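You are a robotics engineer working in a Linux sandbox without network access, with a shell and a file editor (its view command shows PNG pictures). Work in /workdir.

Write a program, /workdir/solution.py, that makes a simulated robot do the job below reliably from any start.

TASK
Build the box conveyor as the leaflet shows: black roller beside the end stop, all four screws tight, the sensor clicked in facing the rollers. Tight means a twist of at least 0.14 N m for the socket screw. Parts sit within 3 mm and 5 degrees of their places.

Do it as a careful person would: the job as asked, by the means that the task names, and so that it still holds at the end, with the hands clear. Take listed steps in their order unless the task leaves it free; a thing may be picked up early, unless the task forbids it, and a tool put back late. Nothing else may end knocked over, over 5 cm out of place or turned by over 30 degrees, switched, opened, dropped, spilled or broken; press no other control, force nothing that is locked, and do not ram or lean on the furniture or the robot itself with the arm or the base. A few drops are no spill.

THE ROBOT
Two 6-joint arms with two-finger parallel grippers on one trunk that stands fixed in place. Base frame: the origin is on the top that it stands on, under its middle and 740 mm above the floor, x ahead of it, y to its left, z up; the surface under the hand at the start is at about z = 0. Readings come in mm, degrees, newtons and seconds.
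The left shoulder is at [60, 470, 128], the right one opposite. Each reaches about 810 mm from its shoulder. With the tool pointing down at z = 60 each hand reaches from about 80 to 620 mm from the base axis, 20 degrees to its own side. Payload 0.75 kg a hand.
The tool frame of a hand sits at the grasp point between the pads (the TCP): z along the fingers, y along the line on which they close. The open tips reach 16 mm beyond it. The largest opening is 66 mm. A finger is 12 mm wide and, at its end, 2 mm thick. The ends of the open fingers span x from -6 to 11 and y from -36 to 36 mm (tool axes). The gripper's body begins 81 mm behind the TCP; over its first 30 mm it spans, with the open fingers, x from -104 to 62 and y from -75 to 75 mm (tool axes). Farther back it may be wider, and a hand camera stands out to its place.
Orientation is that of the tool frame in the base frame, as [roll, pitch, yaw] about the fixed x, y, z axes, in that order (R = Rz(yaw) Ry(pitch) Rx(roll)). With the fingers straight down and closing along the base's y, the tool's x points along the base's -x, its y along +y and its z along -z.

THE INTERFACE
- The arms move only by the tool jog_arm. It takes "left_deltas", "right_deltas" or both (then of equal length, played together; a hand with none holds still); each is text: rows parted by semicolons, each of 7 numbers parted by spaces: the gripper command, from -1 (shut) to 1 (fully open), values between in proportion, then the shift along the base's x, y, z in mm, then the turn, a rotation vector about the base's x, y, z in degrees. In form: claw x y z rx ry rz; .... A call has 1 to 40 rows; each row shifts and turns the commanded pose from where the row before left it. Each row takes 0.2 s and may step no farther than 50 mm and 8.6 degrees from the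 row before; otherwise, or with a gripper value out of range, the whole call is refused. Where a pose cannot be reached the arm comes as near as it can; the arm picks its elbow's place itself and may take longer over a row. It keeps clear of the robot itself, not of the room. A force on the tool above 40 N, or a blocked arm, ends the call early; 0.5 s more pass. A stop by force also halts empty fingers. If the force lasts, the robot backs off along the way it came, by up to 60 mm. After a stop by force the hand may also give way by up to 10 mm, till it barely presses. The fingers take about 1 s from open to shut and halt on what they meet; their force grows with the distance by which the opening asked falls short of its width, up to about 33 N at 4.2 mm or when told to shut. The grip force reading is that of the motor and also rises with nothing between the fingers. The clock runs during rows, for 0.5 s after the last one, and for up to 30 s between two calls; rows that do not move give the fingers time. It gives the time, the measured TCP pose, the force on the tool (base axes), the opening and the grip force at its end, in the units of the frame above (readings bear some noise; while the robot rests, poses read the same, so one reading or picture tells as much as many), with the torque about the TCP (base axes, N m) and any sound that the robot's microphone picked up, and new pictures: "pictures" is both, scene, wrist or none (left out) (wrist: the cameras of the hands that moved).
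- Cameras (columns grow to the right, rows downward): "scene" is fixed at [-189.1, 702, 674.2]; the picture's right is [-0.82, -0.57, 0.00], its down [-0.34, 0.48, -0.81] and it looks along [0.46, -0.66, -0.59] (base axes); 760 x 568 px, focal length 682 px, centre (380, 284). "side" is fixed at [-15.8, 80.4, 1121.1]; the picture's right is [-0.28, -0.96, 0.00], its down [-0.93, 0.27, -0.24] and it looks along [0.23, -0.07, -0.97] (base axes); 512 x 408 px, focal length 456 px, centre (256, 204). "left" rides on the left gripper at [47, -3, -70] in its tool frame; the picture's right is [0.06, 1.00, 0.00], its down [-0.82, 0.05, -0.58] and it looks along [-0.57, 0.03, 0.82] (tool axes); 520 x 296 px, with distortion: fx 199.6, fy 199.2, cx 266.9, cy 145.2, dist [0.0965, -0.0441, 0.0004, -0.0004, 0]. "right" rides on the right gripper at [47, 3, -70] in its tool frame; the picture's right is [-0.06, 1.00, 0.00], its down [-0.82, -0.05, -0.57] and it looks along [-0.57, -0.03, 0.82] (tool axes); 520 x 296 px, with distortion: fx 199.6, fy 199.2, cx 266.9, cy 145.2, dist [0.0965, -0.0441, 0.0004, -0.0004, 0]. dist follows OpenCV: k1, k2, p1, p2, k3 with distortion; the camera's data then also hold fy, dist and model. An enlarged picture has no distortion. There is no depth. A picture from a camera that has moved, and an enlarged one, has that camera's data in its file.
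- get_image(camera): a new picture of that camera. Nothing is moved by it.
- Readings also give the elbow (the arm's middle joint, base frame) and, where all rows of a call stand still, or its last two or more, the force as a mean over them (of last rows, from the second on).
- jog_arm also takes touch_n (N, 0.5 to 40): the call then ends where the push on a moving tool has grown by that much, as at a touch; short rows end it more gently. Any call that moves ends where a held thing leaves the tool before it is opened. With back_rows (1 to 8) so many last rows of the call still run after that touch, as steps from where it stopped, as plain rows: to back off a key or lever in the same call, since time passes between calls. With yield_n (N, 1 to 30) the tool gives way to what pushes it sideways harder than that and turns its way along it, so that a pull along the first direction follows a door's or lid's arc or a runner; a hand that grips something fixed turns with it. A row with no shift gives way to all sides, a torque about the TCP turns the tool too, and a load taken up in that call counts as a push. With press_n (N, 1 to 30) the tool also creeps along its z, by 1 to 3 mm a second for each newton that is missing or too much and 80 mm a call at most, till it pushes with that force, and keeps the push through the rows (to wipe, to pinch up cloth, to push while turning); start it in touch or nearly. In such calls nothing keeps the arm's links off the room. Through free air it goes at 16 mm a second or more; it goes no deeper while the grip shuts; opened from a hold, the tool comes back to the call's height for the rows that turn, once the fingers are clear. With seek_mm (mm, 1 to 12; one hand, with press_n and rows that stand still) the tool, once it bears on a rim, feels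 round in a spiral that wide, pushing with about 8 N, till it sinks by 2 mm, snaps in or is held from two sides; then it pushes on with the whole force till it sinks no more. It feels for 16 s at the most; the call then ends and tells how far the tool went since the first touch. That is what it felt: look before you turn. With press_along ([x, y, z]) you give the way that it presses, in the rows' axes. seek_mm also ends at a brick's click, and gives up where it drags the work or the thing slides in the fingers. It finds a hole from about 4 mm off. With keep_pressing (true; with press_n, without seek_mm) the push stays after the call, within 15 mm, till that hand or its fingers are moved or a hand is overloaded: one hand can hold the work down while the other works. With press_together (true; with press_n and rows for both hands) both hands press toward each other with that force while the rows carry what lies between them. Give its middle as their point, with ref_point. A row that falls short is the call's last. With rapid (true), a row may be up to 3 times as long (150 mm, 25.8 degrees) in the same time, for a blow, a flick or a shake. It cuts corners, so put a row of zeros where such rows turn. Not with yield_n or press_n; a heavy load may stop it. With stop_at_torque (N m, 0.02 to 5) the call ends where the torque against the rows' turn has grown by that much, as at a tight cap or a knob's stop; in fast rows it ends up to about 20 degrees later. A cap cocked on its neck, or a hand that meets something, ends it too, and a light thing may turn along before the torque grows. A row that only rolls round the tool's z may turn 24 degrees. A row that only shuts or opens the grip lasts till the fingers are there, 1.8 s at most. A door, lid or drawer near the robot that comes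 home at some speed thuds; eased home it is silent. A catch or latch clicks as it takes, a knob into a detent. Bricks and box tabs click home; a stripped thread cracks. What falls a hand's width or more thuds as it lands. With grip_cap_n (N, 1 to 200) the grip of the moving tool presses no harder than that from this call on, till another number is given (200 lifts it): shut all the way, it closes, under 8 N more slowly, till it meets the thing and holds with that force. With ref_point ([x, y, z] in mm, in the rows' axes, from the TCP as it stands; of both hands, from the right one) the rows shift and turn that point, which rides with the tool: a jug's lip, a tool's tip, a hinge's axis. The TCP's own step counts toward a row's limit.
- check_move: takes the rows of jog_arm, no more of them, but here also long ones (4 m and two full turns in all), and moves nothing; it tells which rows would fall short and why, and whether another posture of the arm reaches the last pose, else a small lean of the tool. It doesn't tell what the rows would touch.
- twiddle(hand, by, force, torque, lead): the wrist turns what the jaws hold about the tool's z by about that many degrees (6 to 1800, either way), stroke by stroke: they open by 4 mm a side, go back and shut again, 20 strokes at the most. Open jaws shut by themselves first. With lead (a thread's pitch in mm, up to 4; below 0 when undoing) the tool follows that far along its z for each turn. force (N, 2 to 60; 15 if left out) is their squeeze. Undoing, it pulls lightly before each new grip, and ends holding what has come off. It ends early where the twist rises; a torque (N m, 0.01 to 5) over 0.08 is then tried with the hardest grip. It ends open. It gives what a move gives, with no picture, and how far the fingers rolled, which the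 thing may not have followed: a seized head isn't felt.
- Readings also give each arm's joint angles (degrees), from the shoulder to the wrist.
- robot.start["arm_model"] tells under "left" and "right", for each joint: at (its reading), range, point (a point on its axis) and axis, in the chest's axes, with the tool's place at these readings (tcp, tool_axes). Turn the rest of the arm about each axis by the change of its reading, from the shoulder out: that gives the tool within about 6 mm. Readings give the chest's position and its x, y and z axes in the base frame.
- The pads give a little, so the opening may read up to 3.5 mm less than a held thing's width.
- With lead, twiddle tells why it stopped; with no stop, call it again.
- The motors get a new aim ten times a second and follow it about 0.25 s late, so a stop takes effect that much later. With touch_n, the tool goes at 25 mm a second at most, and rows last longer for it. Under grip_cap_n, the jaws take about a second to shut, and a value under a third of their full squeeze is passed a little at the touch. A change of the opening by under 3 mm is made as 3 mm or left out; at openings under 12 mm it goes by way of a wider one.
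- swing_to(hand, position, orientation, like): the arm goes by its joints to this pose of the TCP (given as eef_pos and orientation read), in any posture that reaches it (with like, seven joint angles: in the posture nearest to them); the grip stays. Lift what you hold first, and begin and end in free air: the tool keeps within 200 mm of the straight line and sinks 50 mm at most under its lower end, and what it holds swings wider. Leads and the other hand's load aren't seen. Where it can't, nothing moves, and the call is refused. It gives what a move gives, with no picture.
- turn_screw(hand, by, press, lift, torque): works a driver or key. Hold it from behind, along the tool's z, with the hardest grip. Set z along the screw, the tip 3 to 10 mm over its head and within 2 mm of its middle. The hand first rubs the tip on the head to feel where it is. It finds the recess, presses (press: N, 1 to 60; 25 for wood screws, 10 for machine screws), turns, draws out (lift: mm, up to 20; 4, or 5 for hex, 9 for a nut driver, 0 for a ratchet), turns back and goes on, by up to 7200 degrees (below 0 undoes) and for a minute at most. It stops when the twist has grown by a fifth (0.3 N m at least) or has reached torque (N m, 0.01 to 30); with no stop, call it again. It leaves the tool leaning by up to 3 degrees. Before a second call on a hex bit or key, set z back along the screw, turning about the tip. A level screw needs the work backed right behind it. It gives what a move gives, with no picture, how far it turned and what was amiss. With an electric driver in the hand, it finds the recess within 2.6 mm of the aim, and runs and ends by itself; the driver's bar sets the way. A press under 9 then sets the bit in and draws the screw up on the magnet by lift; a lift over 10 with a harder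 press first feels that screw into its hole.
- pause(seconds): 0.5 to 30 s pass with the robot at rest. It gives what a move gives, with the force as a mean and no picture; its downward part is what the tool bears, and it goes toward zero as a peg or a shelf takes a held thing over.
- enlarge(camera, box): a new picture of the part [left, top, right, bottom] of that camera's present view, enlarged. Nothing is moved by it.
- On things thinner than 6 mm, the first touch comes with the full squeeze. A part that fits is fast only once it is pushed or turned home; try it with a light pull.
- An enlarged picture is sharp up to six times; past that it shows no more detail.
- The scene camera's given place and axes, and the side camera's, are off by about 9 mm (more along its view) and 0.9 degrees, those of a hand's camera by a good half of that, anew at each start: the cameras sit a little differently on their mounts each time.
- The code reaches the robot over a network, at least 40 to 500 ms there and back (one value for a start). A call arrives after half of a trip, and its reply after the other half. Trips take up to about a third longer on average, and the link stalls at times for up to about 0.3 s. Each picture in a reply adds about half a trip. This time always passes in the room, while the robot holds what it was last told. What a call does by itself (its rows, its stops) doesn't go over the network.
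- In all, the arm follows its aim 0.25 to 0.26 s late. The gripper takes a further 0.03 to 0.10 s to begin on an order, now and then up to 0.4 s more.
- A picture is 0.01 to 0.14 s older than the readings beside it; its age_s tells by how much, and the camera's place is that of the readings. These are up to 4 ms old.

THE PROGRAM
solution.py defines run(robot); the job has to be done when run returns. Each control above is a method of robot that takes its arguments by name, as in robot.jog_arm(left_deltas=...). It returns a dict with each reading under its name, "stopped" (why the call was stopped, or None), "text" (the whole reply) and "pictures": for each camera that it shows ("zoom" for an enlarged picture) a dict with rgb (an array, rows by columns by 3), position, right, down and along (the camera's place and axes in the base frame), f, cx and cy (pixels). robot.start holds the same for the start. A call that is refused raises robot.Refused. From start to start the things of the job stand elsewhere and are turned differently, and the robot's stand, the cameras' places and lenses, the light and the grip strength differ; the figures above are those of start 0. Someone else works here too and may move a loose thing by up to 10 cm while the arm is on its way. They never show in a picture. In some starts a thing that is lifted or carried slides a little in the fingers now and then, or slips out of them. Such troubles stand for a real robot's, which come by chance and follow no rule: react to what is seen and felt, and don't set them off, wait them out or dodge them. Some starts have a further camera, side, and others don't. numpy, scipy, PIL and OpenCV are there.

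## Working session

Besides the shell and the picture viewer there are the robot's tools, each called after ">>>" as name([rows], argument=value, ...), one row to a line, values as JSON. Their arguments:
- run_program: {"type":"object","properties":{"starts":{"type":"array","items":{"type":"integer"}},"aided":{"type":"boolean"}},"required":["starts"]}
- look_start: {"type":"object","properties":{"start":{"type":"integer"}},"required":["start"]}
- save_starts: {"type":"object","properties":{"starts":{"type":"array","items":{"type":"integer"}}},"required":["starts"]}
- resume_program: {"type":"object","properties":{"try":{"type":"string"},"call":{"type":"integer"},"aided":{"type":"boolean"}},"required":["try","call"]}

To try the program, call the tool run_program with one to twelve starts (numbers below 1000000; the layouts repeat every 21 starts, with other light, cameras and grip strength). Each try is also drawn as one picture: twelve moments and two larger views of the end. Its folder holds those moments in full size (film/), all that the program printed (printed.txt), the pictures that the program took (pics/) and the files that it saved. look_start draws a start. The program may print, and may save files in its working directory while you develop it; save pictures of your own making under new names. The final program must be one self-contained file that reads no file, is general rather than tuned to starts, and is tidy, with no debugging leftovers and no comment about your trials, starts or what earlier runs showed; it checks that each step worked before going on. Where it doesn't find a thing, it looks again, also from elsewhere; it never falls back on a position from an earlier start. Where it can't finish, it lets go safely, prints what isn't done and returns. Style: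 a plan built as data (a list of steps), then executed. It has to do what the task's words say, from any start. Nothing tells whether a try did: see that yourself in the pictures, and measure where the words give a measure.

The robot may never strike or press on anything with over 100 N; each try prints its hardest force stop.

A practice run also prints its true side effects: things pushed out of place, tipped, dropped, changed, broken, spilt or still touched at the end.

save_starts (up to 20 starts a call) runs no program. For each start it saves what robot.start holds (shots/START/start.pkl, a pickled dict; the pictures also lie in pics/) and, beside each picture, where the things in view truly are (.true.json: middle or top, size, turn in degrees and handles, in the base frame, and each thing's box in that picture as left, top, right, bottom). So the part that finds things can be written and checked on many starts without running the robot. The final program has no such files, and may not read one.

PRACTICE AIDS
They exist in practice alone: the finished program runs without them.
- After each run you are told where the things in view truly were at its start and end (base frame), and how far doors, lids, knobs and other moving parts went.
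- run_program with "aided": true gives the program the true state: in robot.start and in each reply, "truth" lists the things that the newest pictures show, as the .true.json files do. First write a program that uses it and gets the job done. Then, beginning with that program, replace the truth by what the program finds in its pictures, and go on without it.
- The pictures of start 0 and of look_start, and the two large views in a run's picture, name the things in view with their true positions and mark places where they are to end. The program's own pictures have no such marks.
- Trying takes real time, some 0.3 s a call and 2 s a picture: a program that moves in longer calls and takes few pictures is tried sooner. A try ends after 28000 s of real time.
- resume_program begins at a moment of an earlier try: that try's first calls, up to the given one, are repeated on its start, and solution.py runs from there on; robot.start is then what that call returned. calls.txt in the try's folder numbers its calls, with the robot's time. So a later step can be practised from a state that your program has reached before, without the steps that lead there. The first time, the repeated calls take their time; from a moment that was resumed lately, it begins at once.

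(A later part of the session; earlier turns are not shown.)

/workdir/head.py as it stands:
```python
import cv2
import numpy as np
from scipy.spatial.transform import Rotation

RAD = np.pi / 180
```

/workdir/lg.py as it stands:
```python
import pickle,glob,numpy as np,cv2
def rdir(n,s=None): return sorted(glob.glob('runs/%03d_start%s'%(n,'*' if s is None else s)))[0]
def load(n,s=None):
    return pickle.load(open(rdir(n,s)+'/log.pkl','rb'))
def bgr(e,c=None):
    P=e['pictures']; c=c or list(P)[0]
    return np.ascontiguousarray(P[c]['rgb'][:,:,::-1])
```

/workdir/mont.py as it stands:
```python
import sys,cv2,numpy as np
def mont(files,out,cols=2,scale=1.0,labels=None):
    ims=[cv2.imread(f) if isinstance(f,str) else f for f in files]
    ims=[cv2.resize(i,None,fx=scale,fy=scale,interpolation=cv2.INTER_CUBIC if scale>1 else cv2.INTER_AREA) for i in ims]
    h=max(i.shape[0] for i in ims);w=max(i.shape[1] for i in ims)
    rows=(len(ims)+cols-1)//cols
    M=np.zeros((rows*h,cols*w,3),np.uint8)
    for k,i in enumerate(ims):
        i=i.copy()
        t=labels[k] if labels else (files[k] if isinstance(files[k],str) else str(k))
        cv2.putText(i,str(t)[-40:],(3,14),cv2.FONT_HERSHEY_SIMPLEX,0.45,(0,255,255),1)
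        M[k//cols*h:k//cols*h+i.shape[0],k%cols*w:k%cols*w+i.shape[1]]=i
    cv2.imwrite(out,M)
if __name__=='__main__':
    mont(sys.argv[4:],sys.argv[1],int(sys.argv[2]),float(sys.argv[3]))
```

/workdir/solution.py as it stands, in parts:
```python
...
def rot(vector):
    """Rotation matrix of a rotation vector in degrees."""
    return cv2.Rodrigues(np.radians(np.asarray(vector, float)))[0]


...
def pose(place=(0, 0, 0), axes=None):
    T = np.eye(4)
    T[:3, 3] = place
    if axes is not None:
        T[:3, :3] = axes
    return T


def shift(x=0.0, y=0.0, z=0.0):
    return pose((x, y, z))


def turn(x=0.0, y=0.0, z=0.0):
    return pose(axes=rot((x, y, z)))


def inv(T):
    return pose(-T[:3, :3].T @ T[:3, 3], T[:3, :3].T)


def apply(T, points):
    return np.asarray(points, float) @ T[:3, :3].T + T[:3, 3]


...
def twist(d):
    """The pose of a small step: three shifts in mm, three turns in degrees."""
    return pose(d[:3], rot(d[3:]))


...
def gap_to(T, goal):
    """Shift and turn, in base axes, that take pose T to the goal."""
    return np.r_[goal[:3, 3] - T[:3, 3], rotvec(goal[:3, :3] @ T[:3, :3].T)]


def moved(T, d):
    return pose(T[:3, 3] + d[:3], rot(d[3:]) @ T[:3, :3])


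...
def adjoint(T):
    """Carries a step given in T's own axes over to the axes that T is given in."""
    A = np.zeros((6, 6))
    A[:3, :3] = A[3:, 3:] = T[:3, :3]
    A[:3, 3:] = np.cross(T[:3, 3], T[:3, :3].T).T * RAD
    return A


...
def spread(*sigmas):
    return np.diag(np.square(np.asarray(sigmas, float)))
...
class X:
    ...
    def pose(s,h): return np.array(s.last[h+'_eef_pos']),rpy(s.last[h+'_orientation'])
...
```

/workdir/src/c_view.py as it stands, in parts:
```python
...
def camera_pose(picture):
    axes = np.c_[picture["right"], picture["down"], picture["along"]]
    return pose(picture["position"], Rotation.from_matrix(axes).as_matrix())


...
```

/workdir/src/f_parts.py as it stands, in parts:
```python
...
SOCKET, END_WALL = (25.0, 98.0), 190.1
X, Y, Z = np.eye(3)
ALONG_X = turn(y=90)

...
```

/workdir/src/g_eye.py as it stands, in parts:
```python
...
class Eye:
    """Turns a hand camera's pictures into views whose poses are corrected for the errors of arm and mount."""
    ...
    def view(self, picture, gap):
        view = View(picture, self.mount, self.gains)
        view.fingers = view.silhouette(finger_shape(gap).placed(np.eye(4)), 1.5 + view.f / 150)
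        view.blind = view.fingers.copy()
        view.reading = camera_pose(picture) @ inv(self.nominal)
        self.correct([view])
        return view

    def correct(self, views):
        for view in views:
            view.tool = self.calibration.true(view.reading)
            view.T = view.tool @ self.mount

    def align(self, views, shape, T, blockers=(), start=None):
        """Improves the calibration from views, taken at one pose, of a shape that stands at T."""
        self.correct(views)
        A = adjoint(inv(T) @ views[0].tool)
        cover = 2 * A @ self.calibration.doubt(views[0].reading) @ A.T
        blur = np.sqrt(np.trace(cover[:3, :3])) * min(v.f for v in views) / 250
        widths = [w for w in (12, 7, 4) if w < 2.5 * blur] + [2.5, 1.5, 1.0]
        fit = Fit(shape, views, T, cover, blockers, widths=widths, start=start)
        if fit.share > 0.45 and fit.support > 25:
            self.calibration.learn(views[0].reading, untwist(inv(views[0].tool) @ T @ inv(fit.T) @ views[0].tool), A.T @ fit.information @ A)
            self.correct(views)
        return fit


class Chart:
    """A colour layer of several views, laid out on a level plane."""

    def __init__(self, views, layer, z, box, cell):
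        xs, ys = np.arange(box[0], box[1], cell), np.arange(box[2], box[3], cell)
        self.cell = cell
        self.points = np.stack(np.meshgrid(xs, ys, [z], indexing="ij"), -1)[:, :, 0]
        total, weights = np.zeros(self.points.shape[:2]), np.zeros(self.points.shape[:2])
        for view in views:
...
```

View /workdir/v/a.png

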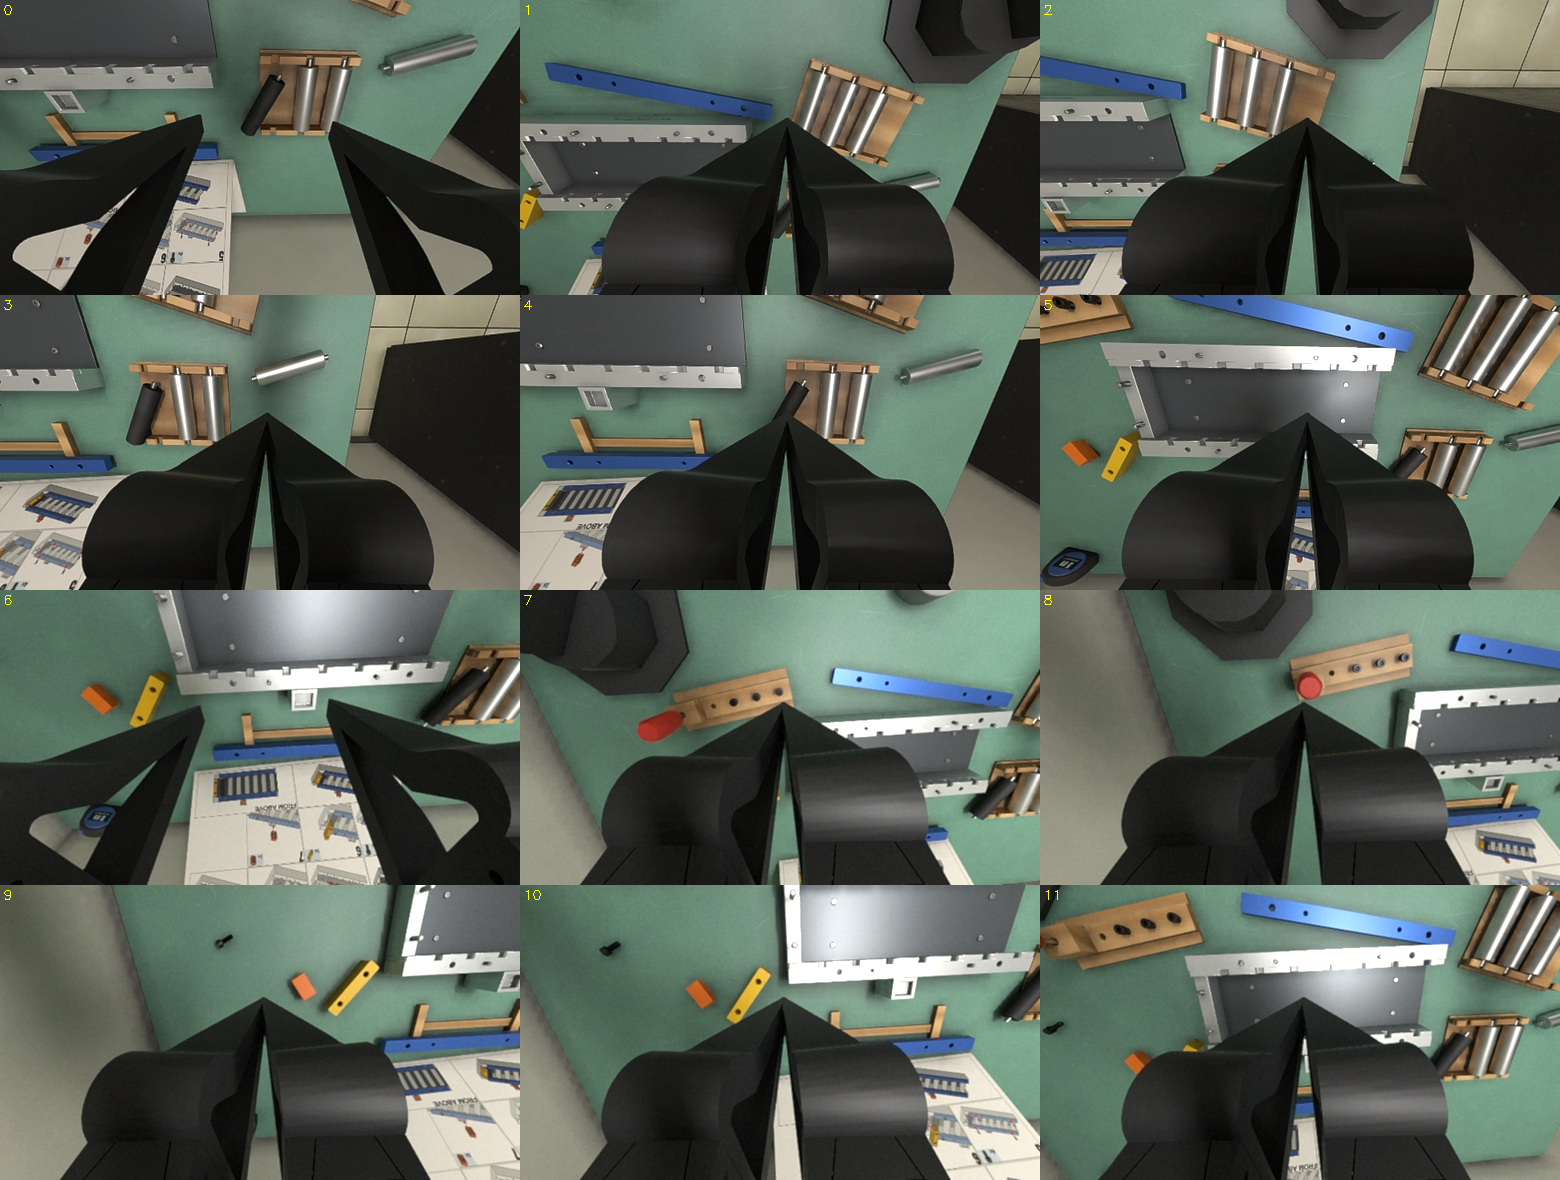

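```bash
cd /workdir && df -h . | tail -1 && du -sh runs && ls runs/008_start0 && ls runs/008_start0/pics | head -8 && cat runs/008_start0/pics/$(ls runs/008_start0/pics | grep json | sed -n 12p) && head -12 runs/008_start0/calls.txt | cut -c1-220; python3 - <<'E'
from dev import *
L=load(8,0); print(L[0]['arm_model']['right']); 
for e in L[1:4]: print(e['text'][:900])
E
```

```text
/dev/vda        252G  2.1G   80G   3% /
614M	runs
calls.txt
film
film.png
log.pkl
pics
printed.txt
solution.py
000_left.json
000_left.png
000_right.json
000_right.png
000_scene.json
000_scene.png
000_side.json
000_side.png
{"position": [91.2, 199.8, 236.5], "right": [-0.0579, 0.9983, -0.0078], "down": [0.8118, 0.0517, 0.5816], "along": [0.581, 0.0273, -0.8134], "f": 520.8, "cx": 252.0, "cy": 194.2, "age_s": 0.126}1 0.2 s enlarge
2 0.5 s enlarge
3 3.4 s jog_arm
4 6.2 s jog_arm
5 9.0 s jog_arm
6 11.3 s jog_arm
7 11.6 s enlarge
8 12.0 s enlarge
9 14.8 s jog_arm
10 15.1 s enlarge
11 15.5 s enlarge
12 18.4 s jog_arm
{'at': [51.25, 13.91, 0.0, 70.54, 0.0, 96.3, 51.14], 'range': [[-175.0, 175.0], [-104.0, 70.0], [0.0, 0.0], [2.0, 178.0], [-175.0, 175.0], [-105.0, 126.0], [-175.0, 175.0]], 'point': [[60.0, -470.0, -48.0], [60.0, -470.0, 0.0], [60.0, -470.0, 0.0], [141.3, -368.7, 276.9], [265.9, -213.4, 296.2], [328.2, -135.8, 305.9], [327.3, -136.8, 201.2]], 'axis': [[0.0, 0.0, 1.0], [-0.7799, 0.6259, 0.0], [0.0, 0.0, 0.0], [-0.7799, 0.6259, 0.0], [0.6229, 0.7763, 0.0966], [-0.7799, 0.6259, 0.0001], [-0.0082, -0.0102, -0.9999]], 'slides': [False, False, False, False, False, False, False], 'tcp': [326.6, -137.8, 106.2], 'tool_axes': [[-1.0, -0.0013, 0.0075], [-0.0013, 0.9999, -0.0102], [-0.0074, -0.0102, -0.9999]]}
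0.96 times; it has an f, cx and cy of its own
0.96 times; it has an f, cx and cy of its own
t: 3.4
left_eef_pos: [201.9, 327.5, 266.6]
left_orientation: [-179.6, 0.1, -180.0]
left_ft_force: [5.9, -8.2, 5.6]
left_mean force: [5.63, -7.26, 6.0]
left_wrist_torque: [-0.18, -0.37, 0.04]
left_finger_gap: 65.9
left_grip_force: 0.1
left_joint angles: [44.9, -29.6, 0.0, 110.4, 0.2, 98.9, 44.9]
left_elbow: [-8.1, 538.0, 418.0]
right_eef_pos: [326.6, -137.6, 234.1]
right_orientation: [-179.5, -0.5, -179.9]
right_ft_force: [-3.1, -3.8, -2.2]
right_mean force: [-3.14, -3.02, -2.78]
right_wrist_torque: [0.1, -0.21, -0.03]
right_finger_gap: 65.9
right_grip_force: 0.0
right_joint angles: [51.2, 13.9, 0.0, 70.5, 0.1, 96.3, 51.1]
right_elbow: [141.0, -369.1, 405.2]
left joints allow a turn about the tool's z of: [220.0, -130.0]
chest position: [-0.0, -0.2, 128.0]
chest axes: [[1.0, 0.0, 0.0], [0.0, 1.0, 0.0], [0.0, 0.0, 1.0]]
```

```bash
cd /workdir && mkdir -p old && cp -r src old/src1 && mv an?.py kin.py fr0.py old/ && cat > head.py <<'E'
"""Builds the box conveyor: finds the parts with the hand cameras, then works through PLAN and checks every step."""
from itertools import product

import cv2
import numpy as np
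from scipy.linalg import block_diag
from scipy.spatial.transform import Rotation

RAD = np.pi / 180
X, Y, Z = np.eye(3)


E
python3 - <<'E'
import re
p='src/b_shape.py'; s=open(p).read()
s+='''

def clearances(centres, radii, solids, far=20.0):
    """For each set of balls, how far it stays from each of the solids (at most far)."""
    result = np.full((len(centres), len(solids)), far)
    radii = np.broadcast_to(radii, centres.shape[:2])
    low, high = (centres - radii[..., None] - far).min(1), (centres + radii[..., None] + far).max(1)
    for k, (planes, corners) in enumerate(solids):
        near = ((high > corners.min(0)) & (low < corners.max(0))).all(1)
        if near.any():
            distance = (centres[near] @ planes[:, :3].T + planes[:, 3]).max(2) - radii[near]
            result[near, k] = np.minimum(distance.min(1), far)
    return result
'''
open(p,'w').write(s)
p='src/f_parts.py'; s=open(p).read(); s=s.replace("X, Y, Z = np.eye(3)\n",""); open(p,'w').write(s)
E
cat > src/d_links.py <<'E'
# ---------------------------------------------------------------- the links of an arm

JOINT_AXES = np.array([Z, Y, Y, Z, Y, Z])
JOINT_RANGES = np.array([(-165, 165), (-60, 77), (30, 160), (-125, 125), (14, 120), (-168, 168)], float)


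class Links:
    """Kinematics in these joints: swing, lean from upright, elbow bend, forearm roll, wrist bend, tool roll."""

    def __init__(self, model, chest):
        points = np.array(model["point"], float) + chest
        self.shoulder = points[1]
        self.upper, self.fore = np.linalg.norm(points[3] - points[1]), np.linalg.norm(points[5] - points[3])
        self.hand = np.linalg.norm(model["tcp"] + chest - points[5])

    def chain(self, q):
        """The pose of every joint (it turns about its axis in JOINT_AXES), and of the tool."""
        offsets = [self.shoulder, 0, self.upper * Z, self.fore * Z, 0, 0]
        T, frames = np.eye(4), []
        for offset, axis, angle in zip(offsets, JOINT_AXES, q):
            T = T @ pose(offset, rot(axis * angle))
            frames.append(T)
        return np.array(frames), T @ shift(z=self.hand)

    def elbows(self, q):
        return self.shoulder + self.upper * Rotation.from_euler("ZY", q[:, :2], degrees=True).apply(Z)

    def tools(self, q):
        """The tool's poses for many sets of joint angles."""
        forearm = Rotation.from_euler("ZY", np.c_[q[:, 0], q[:, 1] + q[:, 2]], degrees=True)
        T = np.tile(np.eye(4), (len(q), 1, 1))
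        T[:, :3, :3] = (forearm * Rotation.from_euler("ZYZ", q[:, 3:], degrees=True)).as_matrix()
        T[:, :3, 3] = self.elbows(q) + self.fore * forearm.apply(Z) + self.hand * T[:, :3, 2]
        return T

    def joints(self, T):
        """Joint angles for one tool pose or many; the elbow is straight where a pose is too far."""
        x, y, z = np.moveaxis(T[..., :3, 3] - self.hand * T[..., :3, 2] - self.shoulder, -1, 0)
        swing, span = np.arctan2(y, x), np.sqrt(x * x + y * y + z * z)
        bend = np.arccos(np.clip((span ** 2 - self.upper ** 2 - self.fore ** 2) / (2 * self.upper * self.fore), -1, 1))
        lean = np.arctan2(np.hypot(x, y), z) - np.arctan2(self.fore * np.sin(bend), self.upper + self.fore * np.cos(bend))
        c, s, cp, sp = np.cos(swing), np.sin(swing), np.cos(lean + bend), np.sin(lean + bend)
        forearm = np.stack([np.stack(row, -1) for row in ((c * cp, s * cp, -sp), (-s, c, 0 * c), (c * sp, s * sp, cp))], -2)
        W = forearm @ T[..., :3, :3]
        wrist = [np.arctan2(W[..., 1, 2], W[..., 0, 2]), np.arccos(np.clip(W[..., 2, 2], -1, 1)), np.arctan2(W[..., 2, 1], -W[..., 2, 0])]
        return np.degrees(np.stack([swing, lean, bend] + wrist, -1))

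    def drawn_in(self, T, share):
        """The pose at the same height, within reach, and by that share nearer to an easy distance from the shoulder."""
        wrist = T[:3, 3] - self.hand * T[:3, 2] - self.shoulder
        out = np.hypot(*wrist[:2])
        wanted = min(out + share * (330 - out), np.sqrt(max(575 ** 2 - wrist[2] ** 2, 200 ** 2)))
        return shift(*wrist[:2] * (wanted / out - 1)) @ T


def hand_balls(gap):
    """Balls (centre and radius, tool axes) that stand for the gripper; on the fingers they are mere points."""
    balls = [(x, 0, z, r) for x, z, r in ((50, -78, 12), (50, -96, 17), (28, -94, 18), (-45, -108, 27), (-75, -110, 28),
                                          (-100, -114, 30), (0, -135, 46), (0, -175, 46), (0, -215, 46))]
    balls += [(-8, y, -96, 25) for y in (-42, -21, 0, 21, 42)]
    for side in (1, -1):
        balls += [(x, side * (gap / 2 + 14), z, 14) for x in (-20, 0, 16) for z in (-46, -66)] + [(-5, side * (gap / 2 + 26), -95, 19)]
        for up in (0, 2.5, 5, 8, 12, 16, 21, 26, 32, 39, 47):
            balls += [(x, side * (gap / 2 + y), 16 - up, 0) for x in np.linspace(-3.2 - 0.285 * up, 8 + 0.225 * up, 3)
                      for y in (0.065 * up, 2 + 0.36 * up)]
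    return np.array(balls, float)
E
rm src/e_calib.py; cat > src/e_belief.py <<'E'
# ---------------------------------------------------------------- what the readings miss


class Belief:
    """One Kalman filter for the errors of both arms and for the poses of all things."""

    def __init__(self):
        self.members, self.cover = [], np.zeros((0, 0))

    def slots(self, member):
        first = sum(m.size for m in self.members[:self.members.index(member)])
        return slice(first, first + member.size)

    def add(self, member, cover):
        self.drop(member)
        self.members.append(member)
        self.cover = block_diag(self.cover, cover)

    def drop(self, member):
        if member in self.members:
            self.cover = np.delete(np.delete(self.cover, self.slots(member), 0), self.slots(member), 1)
            self.members.remove(member)

    def fade(self, member, keep, noise):
        at = self.slots(member)
        self.cover[at] *= keep[:, None]
        self.cover[:, at] *= keep
        self.cover[at, at] += noise

    def learn(self, H, information, pull):
        """Takes in a measurement of H times the errors, given in information form."""
        soften = np.linalg.inv(4 * np.eye(6) + information @ spread(0.08, 0.08, 0.08, 0.03, 0.03, 0.03))
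        information, pull, across = soften @ information, soften @ pull, self.cover @ H.T
        gain = across @ np.linalg.inv(np.eye(6) + information @ H @ across)
        for member in self.members:
            member.adjust(gain[self.slots(member)] @ pull)
        self.cover -= gain @ information @ across.T
        self.cover = (self.cover + self.cover.T) / 2


class Calibration:
    """The errors of one arm: a step at each joint, sag, and a part that holds only near the present pose."""

    NEARBY = np.array([0.4, 0.4, 0.4, 0.12, 0.12, 0.12])
    size = 46

    def __init__(self, links, belief):
        self.links, self.belief = links, belief
        sigmas = [np.r_[1.5, 1.5, 1.5, 0.5 + 1.8 * axis] for axis in JOINT_AXES]
        belief.add(self, spread(*np.ravel(sigmas), 1, 1, 1, 1, *self.NEARBY))
        self.x, self.last = np.zeros(self.size), np.eye(4)

    def adjust(self, step):
        self.x += step

    def model(self, reading):
        """The true pose of the tool, and how it depends on the errors (in the tool's axes)."""
        frames, tool = self.links.chain(self.links.joints(reading))
        axes = np.einsum("jab,jb->ja", frames[:, :3, :3], JOINT_AXES)
        levers = (np.cross(tool[:3, 3] - frames[:, :3, 3], -Z) * axes).sum(1) / 500
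        sag = np.r_[0, self.x[36:40] * levers[1:5], 0]
        T, before, bent = np.eye(4), np.eye(4), []
        for j, frame in enumerate(frames):
            T = T @ inv(before) @ frame @ turn(*JOINT_AXES[j] * sag[j]) @ twist(self.x[6 * j:6 * j + 6])
            before = frame
            bent.append(T)
        T = T @ inv(before) @ reading @ twist(self.x[40:])
        steps = [adjoint(inv(T) @ frame) for frame in bent]
        return T, np.hstack(steps + [steps[j][:, 3:] @ JOINT_AXES[j][:, None] * levers[j] for j in range(1, 5)] + [np.eye(6)])

    def true(self, reading):
        return self.model(reading)[0]

    def reading_for(self, goal):
        reading = goal
        for _ in range(5):
            reading = reading @ inv(self.true(reading)) @ goal
        return reading

    def offsets(self):
        """About how much each joint's true angle exceeds its reading."""
        return (self.x[:36].reshape(6, 6)[:, 3:] * JOINT_AXES).sum(1)

    def travel(self, reading):
        """Forgets the part that holds only near by, as far as the tool has moved on."""
        way = gap_to(self.last, reading)
        keep = np.exp(-np.linalg.norm(way[:3]) / 200 - np.linalg.norm(way[3:]) / 50)
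        self.x[40:] *= keep
        self.belief.fade(self, np.r_[np.ones(40), np.full(6, keep)], spread(*np.zeros(40), *self.NEARBY) * (1 - keep ** 2))
        self.last = reading
E
python3 - <<'E'
p='/workdir/src/g_eye.py'; s=open(p).read()
a=s.index("    def align(self"); b=s.index("class Chart")
s=s[:a].rstrip()+"\n\n\n"+s[b:]
s=s.replace('''        view.reading = camera_pose(picture) @ inv(self.nominal)
        self.correct([view])
        return view

    def correct(self, views):
        for view in views:
            view.tool = self.calibration.true(view.reading)
            view.T = view.tool @ self.mount
''','''        view.eye, view.reading = self, camera_pose(picture) @ inv(self.nominal)
        return self.correct(view)

    def correct(self, view):
        view.tool = self.calibration.true(view.reading)
        view.T = view.tool @ self.mount
        return view
''')
open(p,'w').write(s)
E
cat > src/h_arm.py <<'E'
# ---------------------------------------------------------------- moving an arm

DEAD_BAND = np.array([0.15, 1.0, 0.35, 0.13, 0.2, 0.18])
NO_MOVE = np.array([0.03, 0.04, 0.06, 0.1, 0.1, 0.12])
WIDEST = 66.0


class Trouble(Exception):
    """A move or a check went wrong; the step is to be tried anew."""


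class Arm:
    """One arm. Goals are true poses of the tool; each command leads its joint by the dead band of its friction."""

    def __init__(self, robot, side, belief):
        self.robot, self.side, self.sign = robot, side, 1 if side == "left" else -1
        self.links = Links(robot.start["arm_model"][side], np.array(robot.start["chest position"]))
        self.calibration = Calibration(self.links, belief)
        self.take(robot.start)
        self.eye = Eye(self.calibration, inv(self.reading) @ camera_pose(robot.start["pictures"][side]))
        self.lead, self.opening = np.zeros(6), WIDEST
        self.part = self.in_hand = None

    def take(self, reply):
        axes = Rotation.from_euler("xyz", reply[self.side + "_orientation"], degrees=True).as_matrix()
        self.reading = pose(reply[self.side + "_eef_pos"], axes)
        self.q, self.gap = self.links.joints(self.reading), reply[self.side + "_finger_gap"]
        return reply

    @property
    def tool(self):
        return self.calibration.true(self.reading)

    def joints_for(self, goal):
        return self.links.joints(self.calibration.reading_for(goal))

    def picture(self, box=(0, 0, 520, 296)):
        return self.robot.enlarge(camera=self.side, box=[int(v) for v in box])["pictures"]["zoom"]

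    def jog(self, steps, **options):
        claw = 2 * self.opening / WIDEST - 1
        rows = ";".join(" ".join(f"{v:.4f}" for v in (claw, *step)) for step in steps)
        return self.take(self.robot.jog_arm(**{self.side + "_deltas": rows}, pictures="none", **options))

    def command(self, path, pace, **options):
        """Plays commanded joint angles, cut into rows of at most pace mm."""
        rows = [self.q + self.lead]
        for q in path:
            way = gap_to(*self.links.tools(np.array([rows[-1], q])))
            turning = max(np.linalg.norm(way[3:]), np.abs(q - rows[-1]).max())
            rows += list(np.linspace(rows[-1], q, 1 + int(np.ceil(max(np.linalg.norm(way[:3]) / pace, turning / 6.5, 1))))[1:])
        poses = self.links.tools(np.array(rows))
        steps = [gap_to(a, b) for a, b in zip(poses, poses[1:])]
        for first in range(0, len(steps), 40):
            reply = self.jog(steps[first:first + 40], **options)
            if reply["stopped"]:
                self.lead = np.zeros(6)
                raise Trouble(f"the {self.side} arm was stopped: {reply['stopped']}")
        self.lead = rows[-1] - self.q
        return reply

    def follow(self, joints, pace=28.0, free=True, **options):
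        """Moves the joints through waypoints. Unless the tool is free, what it falls short by stays as a push."""
        before, lead, path = self.q, self.lead, []
        for q in joints:
            moving = np.abs(q - before) > NO_MOVE
            q, new = np.where(moving, q, before), np.where(moving, np.sign(q - before) * DEAD_BAND, lead.clip(-DEAD_BAND, DEAD_BAND))
            if np.abs(new - lead).max() > 0.5:
                path.append(before + lead + 0.8 * (new - lead))
            path.append(q + new)
            before, lead = q, new
        reply = self.command(path, pace, **options)
        if free:
            self.lead = lead
        return reply

    def slide(self, goal, pace=14.0, **options):
        """Moves the tool in a straight line."""
        start = self.tool
        way = gap_to(start, goal)
        count = int(np.linalg.norm(way[:3]) / pace) + 1
        return self.follow([self.joints_for(moved(start, way * k / count)) for k in range(1, count + 1)], **options)

    def settle(self, goal, tolerance=0.6, tries=5):
        """Corrects the tool's pose till it is near enough, and tells how far off it stays."""
        for left in range(tries, -1, -1):
            miss = gap_to(self.tool, goal)
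            off = max(np.linalg.norm(miss[:3]), np.linalg.norm(miss[3:]))
            if off < tolerance or not left:
                return off
            self.slide(goal)

    def open(self, opening):
        self.opening = float(np.clip(opening, 0, WIDEST))
        self.jog(np.zeros((1, 6)))
E
cat > rec.py <<'E'


# ---- development only
import pickle, time, traceback
def _pack(r):
    r = dict(r)
    if r.get('pictures'):
        r['pictures'] = {c: dict(p, rgb=cv2.imencode('.png', p['rgb'])[1]) for c, p in r['pictures'].items()}
    return r
class Rec:
    def __init__(s, robot):
        s._r = robot; s.start = robot.start; s.Refused = robot.Refused; s._f = open('log.pkl', 'wb'); s.n = 0; s.t = 0
        pickle.dump(('start', {}, _pack(robot.start)), s._f)
    def __getattr__(s, name):
        def call(**k):
            s.n += 1
            try: r = getattr(s._r, name)(**k)
            except s.Refused as e:
                pickle.dump((name, k, {'refused': str(e)}), s._f); s._f.flush(); note('REFUSED', name, e); raise
            pickle.dump((name, k, _pack(r)), s._f); s._f.flush(); s.t = r.get('t', s.t)
            return r
        return call
_N = []
def note(*a):
    np.set_printoptions(precision=2, suppress=True, linewidth=200)
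    if not _N: _N.append(open('notes.txt', 'w'))
    print('%d %.0fs' % (REC[0].n, REC[0].t), *['%.2f' % v if isinstance(v, float) else v for v in a], file=_N[0], flush=True)
REC = []
E
cat > body.py <<'E'
def down(yaw, pitch=0.0):
    return turn(z=yaw) @ turn(y=180 + pitch)
SURVEY = [(330, 130, 235, 0, 0), (370, 130, 215, 70, -10), (350, 130, 215, -80, 10), (200, 130, 215, -80, 0), (220, 130, 215, 0, 20),
          (200, 150, 215, 80, 0), (300, 400, 215, 80, 0), (300, 400, 215, 0, 20), (300, 400, 215, -80, 0), (390, 400, 215, 0, 0)]
def run(robot):
    robot = Rec(robot); REC.append(robot); B = Belief()
    arms = [Arm(robot, s, B) for s in ('left', 'right')]
    arms[1].follow([arms[1].joints_for(shift(330, -400, 220) @ down(0))])
    for a in arms:
        for k, (x, y, z, yaw, pitch) in enumerate(SURVEY):
            G = shift(x, a.sign * y, z) @ down(a.sign * yaw, pitch)
            a.follow([a.joints_for(G)]); a.picture()
            note(a.side, k, a.q, gap_to(a.tool, G))
            if k == 0: a.picture((150, 70, 400, 200))
        if robot.start['left_eef_pos'][0] * 10 % 3 < 1 or True:
            G = shift(300, a.sign * 150, 170) @ down(0, 0)
            a.follow([a.joints_for(G)])
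            for d in ((0, 0, 0), (0, 0, -20), (2, 1, -5), (-1.5, -2, 0), (0, 0, -25)):
                G = shift(*d) @ G
                for i in range(3):
                    a.slide(G); m = gap_to(a.tool, G); note('  ', d, m, a.joints_for(G) - a.q)
                    if np.linalg.norm(m[:3]) < .5: break
            a.follow([a.joints_for(shift(330, a.sign * 400, 220) @ down(0))])
E
cat > mk.sh <<'E'
#!/bin/bash
cd /workdir; (cat head.py; for f in src/*.py; do cat $f; echo; echo; done; cat rec.py ${1:-body.py}) > solution.py; python3 -m py_compile solution.py
E
chmod +x mk.sh; ./mk.sh; python3 - <<'E'
from dev import *
L=load(8,0); K=Links(L[0]['arm_model']['right'],np.array(L[0]['chest position']))
T=tool(L[0],'right'); q=K.joints(T); print(q,gap_to(K.tools(q[None])[0],T))
exec(open('body.py').read())
print(down(0)[:3,:3],down(0,20)[:3,2])
for x,y,z,yaw,p in SURVEY: print(K.joints(shift(x,-y,z)@down(-yaw,p)))
E
```

```text
[51.29 25.13 59.38 -0.06 96.21 51.18] [ 0. -0.  0. -0.  0.  0.]
[[-1.  0.  0.]
 [ 0.  1.  0.]
 [-0.  0. -1.]] [-0.34  0.   -0.94]
[51.56 26.42 57.3  -0.   96.28 51.56]
[ 51.35  35.93  47.17  -8.72 102.   119.91]
[ 51.66  35.91  47.2   -4.91 105.65 -29.3 ]
[ 67.63  12.86  79.33   0.    87.81 -12.37]
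[56.13 21.05 71.   16.71 99.02 57.16]
[ 66.38   9.37  83.5   -0.    87.12 146.38]
[ 16.3   -9.33 102.21  -0.    87.12  96.3 ]
[ 12.83   3.33  92.54   4.48 103.63  13.14]
[ 16.3   -9.33 102.21   0.    87.12 -63.7 ]
[12.01  7.1  86.1  -0.   86.79 12.01]
```

>>> run_program(starts=[0,3,4,5,9,10,12,13], aided=true)

```text
start 0: the program ran to its end; ended at 125 s after 77 calls; force stops 0; side effects: none; picture: runs/011_start0/film.png
truly, at the start (base frame, mm): steel roller middle [296.0, 390.0, 14.0], turned 140.0 degrees; steel roller middle [126.0, 277.0, 22.0], turned -57.0 degrees; steel roller middle [152.0, 236.0, 22.0], turned -57.0 degrees; steel roller middle [178.0, 196.0, 22.0], turned -57.0 degrees; steel roller middle [430.0, 322.0, 18.0], turned -44.0 degrees; steel roller middle [426.0, 233.0, 22.0], turned -91.0 degrees; brake roller middle [426.0, 185.0, 22.0], turned -91.0 degrees; guide rail middle [253.0, -51.0, 13.0], turned -86.0 degrees; guide rail middle [423.0, -235.0, 17.0], turned 97.0 degrees; end stop middle [352.0, -367.0, 16.0], turned -165.0 degrees; socket screw middle [107.0, -245.0, 5.0], turned -143.0 degrees; socket screw middle [242.0, -274.0, 5.0], turned -145.0 degrees; socket screw middle [258.0, -453.0, 18.0], turned -94.0 degrees; socket screw middle [255.0, -491.0, 18.0], turned -94.0 degrees; box sensor middle [395.0, -466.0, 11.0], turned -73.0 degrees; rail rest middle [414.0, -91.0, 6.0], turned -93.0 degrees
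truly, at the end (base frame, mm): steel roller middle [296.0, 390.0, 14.0], turned 140.0 degrees; steel roller middle [126.0, 277.0, 22.0], turned -57.0 degrees; steel roller middle [152.0, 236.0, 22.0], turned -57.0 degrees; steel roller middle [178.0, 196.0, 22.0], turned -57.0 degrees; steel roller middle [430.0, 322.0, 18.0], turned -44.0 degrees; steel roller middle [426.0, 233.0, 22.0], turned -91.0 degrees; brake roller middle [426.0, 185.0, 22.0], turned -91.0 degrees; guide rail middle [253.0, -51.0, 13.0], turned -86.0 degrees; guide rail middle [423.0, -235.0, 17.0], turned 97.0 degrees; end stop middle [352.0, -367.0, 16.0], turned -165.0 degrees; socket screw middle [107.0, -245.0, 5.0], turned -143.0 degrees; socket screw middle [258.0, -453.0, 18.0], turned -94.0 degrees; socket screw middle [255.0, -491.0, 18.0], turned -94.0 degrees; box sensor middle [395.0, -466.0, 11.0], turned -73.0 degrees; hex driver middle [253.0, -533.0, 65.0], turned -94.0 degrees; screw holder middle [258.0, -456.0, 21.0], turned -94.0 degrees

start 3: the program ran to its end; ended at 126 s after 77 calls; force stops 0; side effects: none; picture: runs/011_start3/film.png
truly, at the start (base frame, mm): steel roller middle [334.0, 479.0, 14.0], turned -100.0 degrees; steel roller middle [203.0, 305.0, 22.0], turned -86.0 degrees; steel roller middle [206.0, 258.0, 22.0], turned -86.0 degrees; steel roller middle [210.0, 210.0, 22.0], turned -86.0 degrees; steel roller middle [530.0, 378.0, 18.0], turned -65.0 degrees; steel roller middle [510.0, 298.0, 22.0], turned -101.0 degrees; brake roller middle [470.0, 188.0, 14.0], turned -91.0 degrees; guide rail middle [432.0, -15.0, 15.0], turned 99.0 degrees; guide rail middle [526.0, -20.0, 19.0], turned -90.0 degrees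; end stop middle [504.0, -275.0, 16.0], turned -83.0 degrees; socket screw middle [425.0, -259.0, 5.0], turned 20.0 degrees; socket screw middle [368.0, -248.0, 5.0], turned 12.0 degrees; socket screw middle [235.0, -339.0, 18.0], turned -92.0 degrees; socket screw middle [234.0, -377.0, 18.0], turned -92.0 degrees; box sensor middle [375.0, -309.0, 11.0], turned 70.0 degrees; roller rest middle [205.0, 282.0, 14.0], turned -86.0 degrees
truly, at the end (base frame, mm): steel roller middle [334.0, 479.0, 14.0], turned -100.0 degrees; steel roller middle [203.0, 305.0, 22.0], turned -86.0 degrees; steel roller middle [206.0, 258.0, 22.0], turned -86.0 degrees; steel roller middle [210.0, 210.0, 22.0], turned -86.0 degrees; steel roller middle [530.0, 378.0, 18.0], turned -65.0 degrees; steel roller middle [510.0, 298.0, 22.0], turned -101.0 degrees; brake roller middle [470.0, 188.0, 14.0], turned -91.0 degrees; guide rail middle [432.0, -15.0, 15.0], turned 99.0 degrees; guide rail middle [526.0, -20.0, 19.0], turned -90.0 degrees; end stop middle [504.0, -275.0, 16.0], turned -83.0 degrees; socket screw middle [425.0, -259.0, 5.0], turned 20.0 degrees; socket screw middle [368.0, -248.0, 5.0], turned 12.0 degrees; socket screw middle [235.0, -339.0, 18.0], turned -92.0 degrees; socket screw middle [234.0, -377.0, 18.0], turned -92.0 degrees; box sensor middle [375.0, -309.0, 11.0], turned 70.0 degrees; hex driver middle [232.0, -419.0, 65.0], turned -92.0 degrees

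start 4: the program ran to its end; ended at 106 s after 75 calls; force stops 0; side effects: none; picture: runs/011_start4/film.png
truly, at the start (base frame, mm): steel roller middle [241.0, 489.0, 14.0], turned 166.0 degrees; steel roller middle [276.0, 327.0, 22.0], turned -87.0 degrees; steel roller middle [278.0, 279.0, 22.0], turned -87.0 degrees; steel roller middle [280.0, 231.0, 22.0], turned -87.0 degrees; steel roller middle [479.0, 348.0, 22.0], turned -73.0 degrees; steel roller middle [493.0, 302.0, 22.0], turned -73.0 degrees; brake roller middle [507.0, 257.0, 22.0], turned -73.0 degrees; guide rail middle [451.0, -6.0, 19.0], turned -101.0 degrees; guide rail middle [504.0, -8.0, 19.0], turned -102.0 degrees; end stop middle [408.0, -284.0, 16.0], turned 3.0 degrees; socket screw middle [303.0, -247.0, 5.0], turned 133.0 degrees; socket screw middle [365.0, -303.0, 10.0], turned -52.0 degrees; socket screw middle [316.0, -378.0, 18.0], turned -99.0 degrees; socket screw middle [310.0, -416.0, 18.0], turned -99.0 degrees; box sensor middle [473.0, -339.0, 11.0], turned -131.0 degrees; rail rest middle [480.0, -12.0, 6.0], turned -101.0 degrees
truly, at the end (base frame, mm): steel roller middle [241.0, 489.0, 14.0], turned 166.0 degrees; steel roller middle [276.0, 327.0, 22.0], turned -87.0 degrees; steel roller middle [278.0, 279.0, 22.0], turned -87.0 degrees; steel roller middle [280.0, 231.0, 22.0], turned -87.0 degrees; steel roller middle [479.0, 348.0, 22.0], turned -73.0 degrees; steel roller middle [493.0, 302.0, 22.0], turned -73.0 degrees; brake roller middle [507.0, 257.0, 22.0], turned -73.0 degrees; guide rail middle [451.0, -6.0, 19.0], turned -101.0 degrees; guide rail middle [504.0, -8.0, 19.0], turned -102.0 degrees; end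 stop middle [408.0, -284.0, 16.0], turned 3.0 degrees; socket screw middle [303.0, -247.0, 5.0], turned 133.0 degrees; socket screw middle [365.0, -303.0, 10.0], turned -52.0 degrees; socket screw middle [316.0, -378.0, 18.0], turned -99.0 degrees; socket screw middle [310.0, -416.0, 18.0], turned -99.0 degrees; box sensor middle [473.0, -339.0, 11.0], turned -131.0 degrees; hex driver middle [304.0, -457.0, 65.0], turned -99.0 degrees

start 5: the program ran to its end; ended at 117 s after 72 calls; force stops 0; side effects: none; picture: runs/011_start5/film.png
truly, at the start (base frame, mm): steel roller middle [367.0, 495.0, 14.0], turned 81.0 degrees; steel roller middle [253.0, 324.0, 22.0], turned -93.0 degrees; steel roller middle [250.0, 277.0, 22.0], turned -93.0 degrees; steel roller middle [248.0, 229.0, 22.0], turned -93.0 degrees; steel roller middle [430.0, 294.0, 22.0], turned -102.0 degrees; steel roller middle [420.0, 247.0, 22.0], turned -102.0 degrees; brake roller middle [410.0, 200.0, 22.0], turned -102.0 degrees; guide rail middle [458.0, -49.0, 19.0], turned -88.0 degrees; guide rail middle [518.0, -46.0, 19.0], turned -88.0 degrees; end stop middle [294.0, -313.0, 16.0], turned -87.0 degrees; socket screw middle [168.0, -176.0, 18.0], turned -86.0 degrees; socket screw middle [171.0, -213.0, 18.0], turned -86.0 degrees; socket screw middle [282.0, -408.0, 5.0], turned 151.0 degrees; socket screw middle [276.0, -505.0, 5.0], turned 2.0 degrees; box sensor middle [382.0, -375.0, 11.0], turned 96.0 degrees; roller rest middle [420.0, 247.0, 14.0], turned -102.0 degrees
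truly, at the end (base frame, mm): steel roller middle [367.0, 495.0, 14.0], turned 81.0 degrees; steel roller middle [253.0, 324.0, 22.0], turned -93.0 degrees; steel roller middle [250.0, 277.0, 22.0], turned -93.0 degrees; steel roller middle [248.0, 229.0, 22.0], turned -93.0 degrees; steel roller middle [430.0, 294.0, 22.0], turned -102.0 degrees; steel roller middle [420.0, 247.0, 22.0], turned -102.0 degrees; brake roller middle [410.0, 200.0, 22.0], turned -102.0 degrees; guide rail middle [458.0, -49.0, 19.0], turned -88.0 degrees; guide rail middle [518.0, -46.0, 19.0], turned -88.0 degrees; end stop middle [294.0, -313.0, 16.0], turned -87.0 degrees; socket screw middle [168.0, -176.0, 18.0], turned -86.0 degrees; socket screw middle [171.0, -213.0, 18.0], turned -86.0 degrees; socket screw middle [282.0, -408.0, 5.0], turned 151.0 degrees; socket screw middle [276.0, -505.0, 5.0], turned 2.0 degrees; box sensor middle [382.0, -375.0, 11.0], turned 96.0 degrees; hex driver middle [180.0, -331.0, 65.0], turned -86.0 degrees

start 9: the program ran to its end; ended at 126 s after 72 calls; force stops 0; side effects: none; picture: runs/011_start9/film.png
truly, at the start (base frame, mm): steel roller middle [309.0, 492.0, 14.0], turned -109.0 degrees; steel roller middle [275.0, 327.0, 22.0], turned -104.0 degrees; steel roller middle [263.0, 280.0, 22.0], turned -104.0 degrees; steel roller middle [252.0, 234.0, 22.0], turned -104.0 degrees; steel roller middle [518.0, 341.0, 22.0], turned -120.0 degrees; steel roller middle [494.0, 300.0, 22.0], turned -120.0 degrees; brake roller middle [471.0, 258.0, 22.0], turned -120.0 degrees; guide rail middle [331.0, 8.0, 16.0], turned 86.0 degrees; guide rail middle [498.0, -58.0, 19.0], turned 101.0 degrees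; end stop middle [427.0, -296.0, 16.0], turned -137.0 degrees; socket screw middle [272.0, -328.0, 18.0], turned -91.0 degrees; socket screw middle [151.0, -152.0, 5.0], turned -94.0 degrees; socket screw middle [271.0, -404.0, 18.0], turned -91.0 degrees; socket screw middle [214.0, -376.0, 5.0], turned 52.0 degrees; box sensor middle [573.0, -336.0, 11.0], turned 110.0 degrees; roller rest middle [269.0, 304.0, 14.0], turned -104.0 degrees
truly, at the end (base frame, mm): steel roller middle [309.0, 492.0, 14.0], turned -109.0 degrees; steel roller middle [275.0, 327.0, 22.0], turned -104.0 degrees; steel roller middle [263.0, 280.0, 22.0], turned -104.0 degrees; steel roller middle [252.0, 234.0, 22.0], turned -104.0 degrees; steel roller middle [518.0, 341.0, 22.0], turned -120.0 degrees; steel roller middle [494.0, 300.0, 22.0], turned -120.0 degrees; brake roller middle [471.0, 258.0, 22.0], turned -120.0 degrees; guide rail middle [331.0, 8.0, 16.0], turned 86.0 degrees; guide rail middle [498.0, -58.0, 19.0], turned 101.0 degrees; end stop middle [427.0, -296.0, 16.0], turned -137.0 degrees; socket screw middle [272.0, -328.0, 18.0], turned -91.0 degrees; socket screw middle [151.0, -152.0, 5.0], turned -94.0 degrees; socket screw middle [271.0, -404.0, 18.0], turned -91.0 degrees; socket screw middle [214.0, -376.0, 5.0], turned 52.0 degrees; box sensor middle [573.0, -336.0, 11.0], turned 110.0 degrees; hex driver middle [270.0, -484.0, 65.0], turned -91.0 degrees

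start 10: the program ran to its end; ended at 130 s after 75 calls; force stops 0; side effects: none; picture: runs/011_start10/film.png
truly, at the start (base frame, mm): steel roller middle [351.0, 502.0, 14.0], turned 119.0 degrees; steel roller middle [280.0, 384.0, 22.0], turned -90.0 degrees; steel roller middle [280.0, 336.0, 22.0], turned -90.0 degrees; steel roller middle [210.0, 237.0, 14.0], turned 108.0 degrees; steel roller middle [486.0, 415.0, 22.0], turned -83.0 degrees; steel roller middle [492.0, 368.0, 22.0], turned -83.0 degrees; brake roller middle [462.0, 240.0, 14.0], turned 77.0 degrees; guide rail middle [455.0, 22.0, 19.0], turned -87.0 degrees; guide rail middle [515.0, 25.0, 19.0], turned -87.0 degrees; end stop middle [455.0, -240.0, 16.0], turned 12.0 degrees; socket screw middle [136.0, -238.0, 18.0], turned -64.0 degrees; socket screw middle [284.0, -177.0, 5.0], turned -141.0 degrees; socket screw middle [169.0, -306.0, 18.0], turned -64.0 degrees; socket screw middle [186.0, -340.0, 18.0], turned -64.0 degrees; box sensor middle [355.0, -444.0, 11.0], turned -95.0 degrees; roller rest middle [492.0, 368.0, 14.0], turned -83.0 degrees
truly, at the end (base frame, mm): steel roller middle [351.0, 502.0, 14.0], turned 119.0 degrees; steel roller middle [280.0, 384.0, 22.0], turned -90.0 degrees; steel roller middle [280.0, 336.0, 22.0], turned -90.0 degrees; steel roller middle [210.0, 237.0, 14.0], turned 108.0 degrees; steel roller middle [486.0, 415.0, 22.0], turned -83.0 degrees; steel roller middle [492.0, 368.0, 22.0], turned -83.0 degrees; brake roller middle [462.0, 240.0, 14.0], turned 77.0 degrees; guide rail middle [455.0, 22.0, 19.0], turned -87.0 degrees; guide rail middle [515.0, 25.0, 19.0], turned -87.0 degrees; end stop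 middle [455.0, -240.0, 16.0], turned 12.0 degrees; socket screw middle [136.0, -238.0, 18.0], turned -64.0 degrees; socket screw middle [284.0, -177.0, 5.0], turned -141.0 degrees; socket screw middle [169.0, -306.0, 18.0], turned -64.0 degrees; socket screw middle [186.0, -340.0, 18.0], turned -64.0 degrees; box sensor middle [355.0, -444.0, 11.0], turned -95.0 degrees; hex driver middle [204.0, -378.0, 65.0], turned -64.0 degrees

start 12: the program ran to its end; ended at 125 s after 77 calls; force stops 0; side effects: none; picture: runs/011_start12/film.png
truly, at the start (base frame, mm): steel roller middle [312.0, 476.0, 14.0], turned 62.0 degrees; steel roller middle [280.0, 307.0, 22.0], turned -90.0 degrees; steel roller middle [280.0, 259.0, 22.0], turned -90.0 degrees; steel roller middle [280.0, 211.0, 22.0], turned -90.0 degrees; steel roller middle [457.0, 378.0, 22.0], turned -84.0 degrees; steel roller middle [462.0, 330.0, 22.0], turned -84.0 degrees; brake roller middle [467.0, 283.0, 22.0], turned -84.0 degrees; guide rail middle [169.0, -13.0, 7.0], turned 100.0 degrees; guide rail middle [505.0, 30.0, 19.0], turned -96.0 degrees; end stop middle [410.0, -256.0, 16.0], turned 56.0 degrees; socket screw middle [173.0, -263.0, 18.0], turned -78.0 degrees; socket screw middle [180.0, -300.0, 18.0], turned -78.0 degrees; socket screw middle [346.0, -348.0, 5.0], turned -102.0 degrees; socket screw middle [196.0, -374.0, 18.0], turned -78.0 degrees; box sensor middle [282.0, -354.0, 11.0], turned 25.0 degrees; roller rest middle [280.0, 283.0, 14.0], turned -90.0 degrees
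truly, at the end (base frame, mm): steel roller middle [312.0, 476.0, 14.0], turned 62.0 degrees; steel roller middle [280.0, 307.0, 22.0], turned -90.0 degrees; steel roller middle [280.0, 259.0, 22.0], turned -90.0 degrees; steel roller middle [280.0, 211.0, 22.0], turned -90.0 degrees; steel roller middle [457.0, 378.0, 22.0], turned -84.0 degrees; steel roller middle [462.0, 330.0, 22.0], turned -84.0 degrees; brake roller middle [467.0, 283.0, 22.0], turned -84.0 degrees; guide rail middle [169.0, -13.0, 7.0], turned 100.0 degrees; guide rail middle [505.0, 30.0, 19.0], turned -96.0 degrees; end stop middle [410.0, -256.0, 16.0], turned 56.0 degrees; socket screw middle [173.0, -263.0, 18.0], turned -78.0 degrees; socket screw middle [180.0, -300.0, 18.0], turned -78.0 degrees; socket screw middle [346.0, -348.0, 5.0], turned -102.0 degrees; socket screw middle [196.0, -374.0, 18.0], turned -78.0 degrees; box sensor middle [282.0, -354.0, 11.0], turned 25.0 degrees; hex driver middle [205.0, -416.0, 65.0], turned -78.0 degrees

start 13: the program ran to its end; ended at 124 s after 76 calls; force stops 0; side effects: none; picture: runs/011_start13/film.png
truly, at the start (base frame, mm): steel roller middle [472.0, 512.0, 14.0], turned -92.0 degrees; steel roller middle [282.0, 378.0, 22.0], turned -89.0 degrees; steel roller middle [283.0, 330.0, 22.0], turned -89.0 degrees; steel roller middle [283.0, 282.0, 22.0], turned -89.0 degrees; steel roller middle [468.0, 377.0, 22.0], turned -101.0 degrees; steel roller middle [459.0, 330.0, 22.0], turned -101.0 degrees; brake roller middle [451.0, 283.0, 22.0], turned -101.0 degrees; guide rail middle [434.0, 41.0, 19.0], turned -91.0 degrees; guide rail middle [494.0, 40.0, 19.0], turned -91.0 degrees; end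 stop middle [368.0, -201.0, 16.0], turned -71.0 degrees; socket screw middle [304.0, -136.0, 11.0], turned 34.0 degrees; socket screw middle [186.0, -126.0, 5.0], turned 119.0 degrees; socket screw middle [206.0, -317.0, 18.0], turned -95.0 degrees; socket screw middle [202.0, -355.0, 18.0], turned -95.0 degrees; box sensor middle [510.0, -283.0, 11.0], turned 168.0 degrees; roller rest middle [283.0, 354.0, 14.0], turned -89.0 degrees
truly, at the end (base frame, mm): steel roller middle [472.0, 512.0, 14.0], turned -92.0 degrees; steel roller middle [282.0, 378.0, 22.0], turned -89.0 degrees; steel roller middle [283.0, 330.0, 22.0], turned -89.0 degrees; steel roller middle [283.0, 282.0, 22.0], turned -89.0 degrees; steel roller middle [468.0, 377.0, 22.0], turned -101.0 degrees; steel roller middle [459.0, 330.0, 22.0], turned -101.0 degrees; brake roller middle [451.0, 283.0, 22.0], turned -101.0 degrees; guide rail middle [434.0, 41.0, 19.0], turned -91.0 degrees; guide rail middle [494.0, 40.0, 19.0], turned -91.0 degrees; end stop middle [368.0, -201.0, 16.0], turned -71.0 degrees; socket screw middle [304.0, -136.0, 11.0], turned 34.0 degrees; socket screw middle [186.0, -126.0, 5.0], turned 119.0 degrees; socket screw middle [206.0, -317.0, 18.0], turned -95.0 degrees; socket screw middle [202.0, -355.0, 18.0], turned -95.0 degrees; box sensor middle [510.0, -283.0, 11.0], turned 168.0 degrees; hex driver middle [198.0, -397.0, 65.0], turned -95.0 degrees
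```

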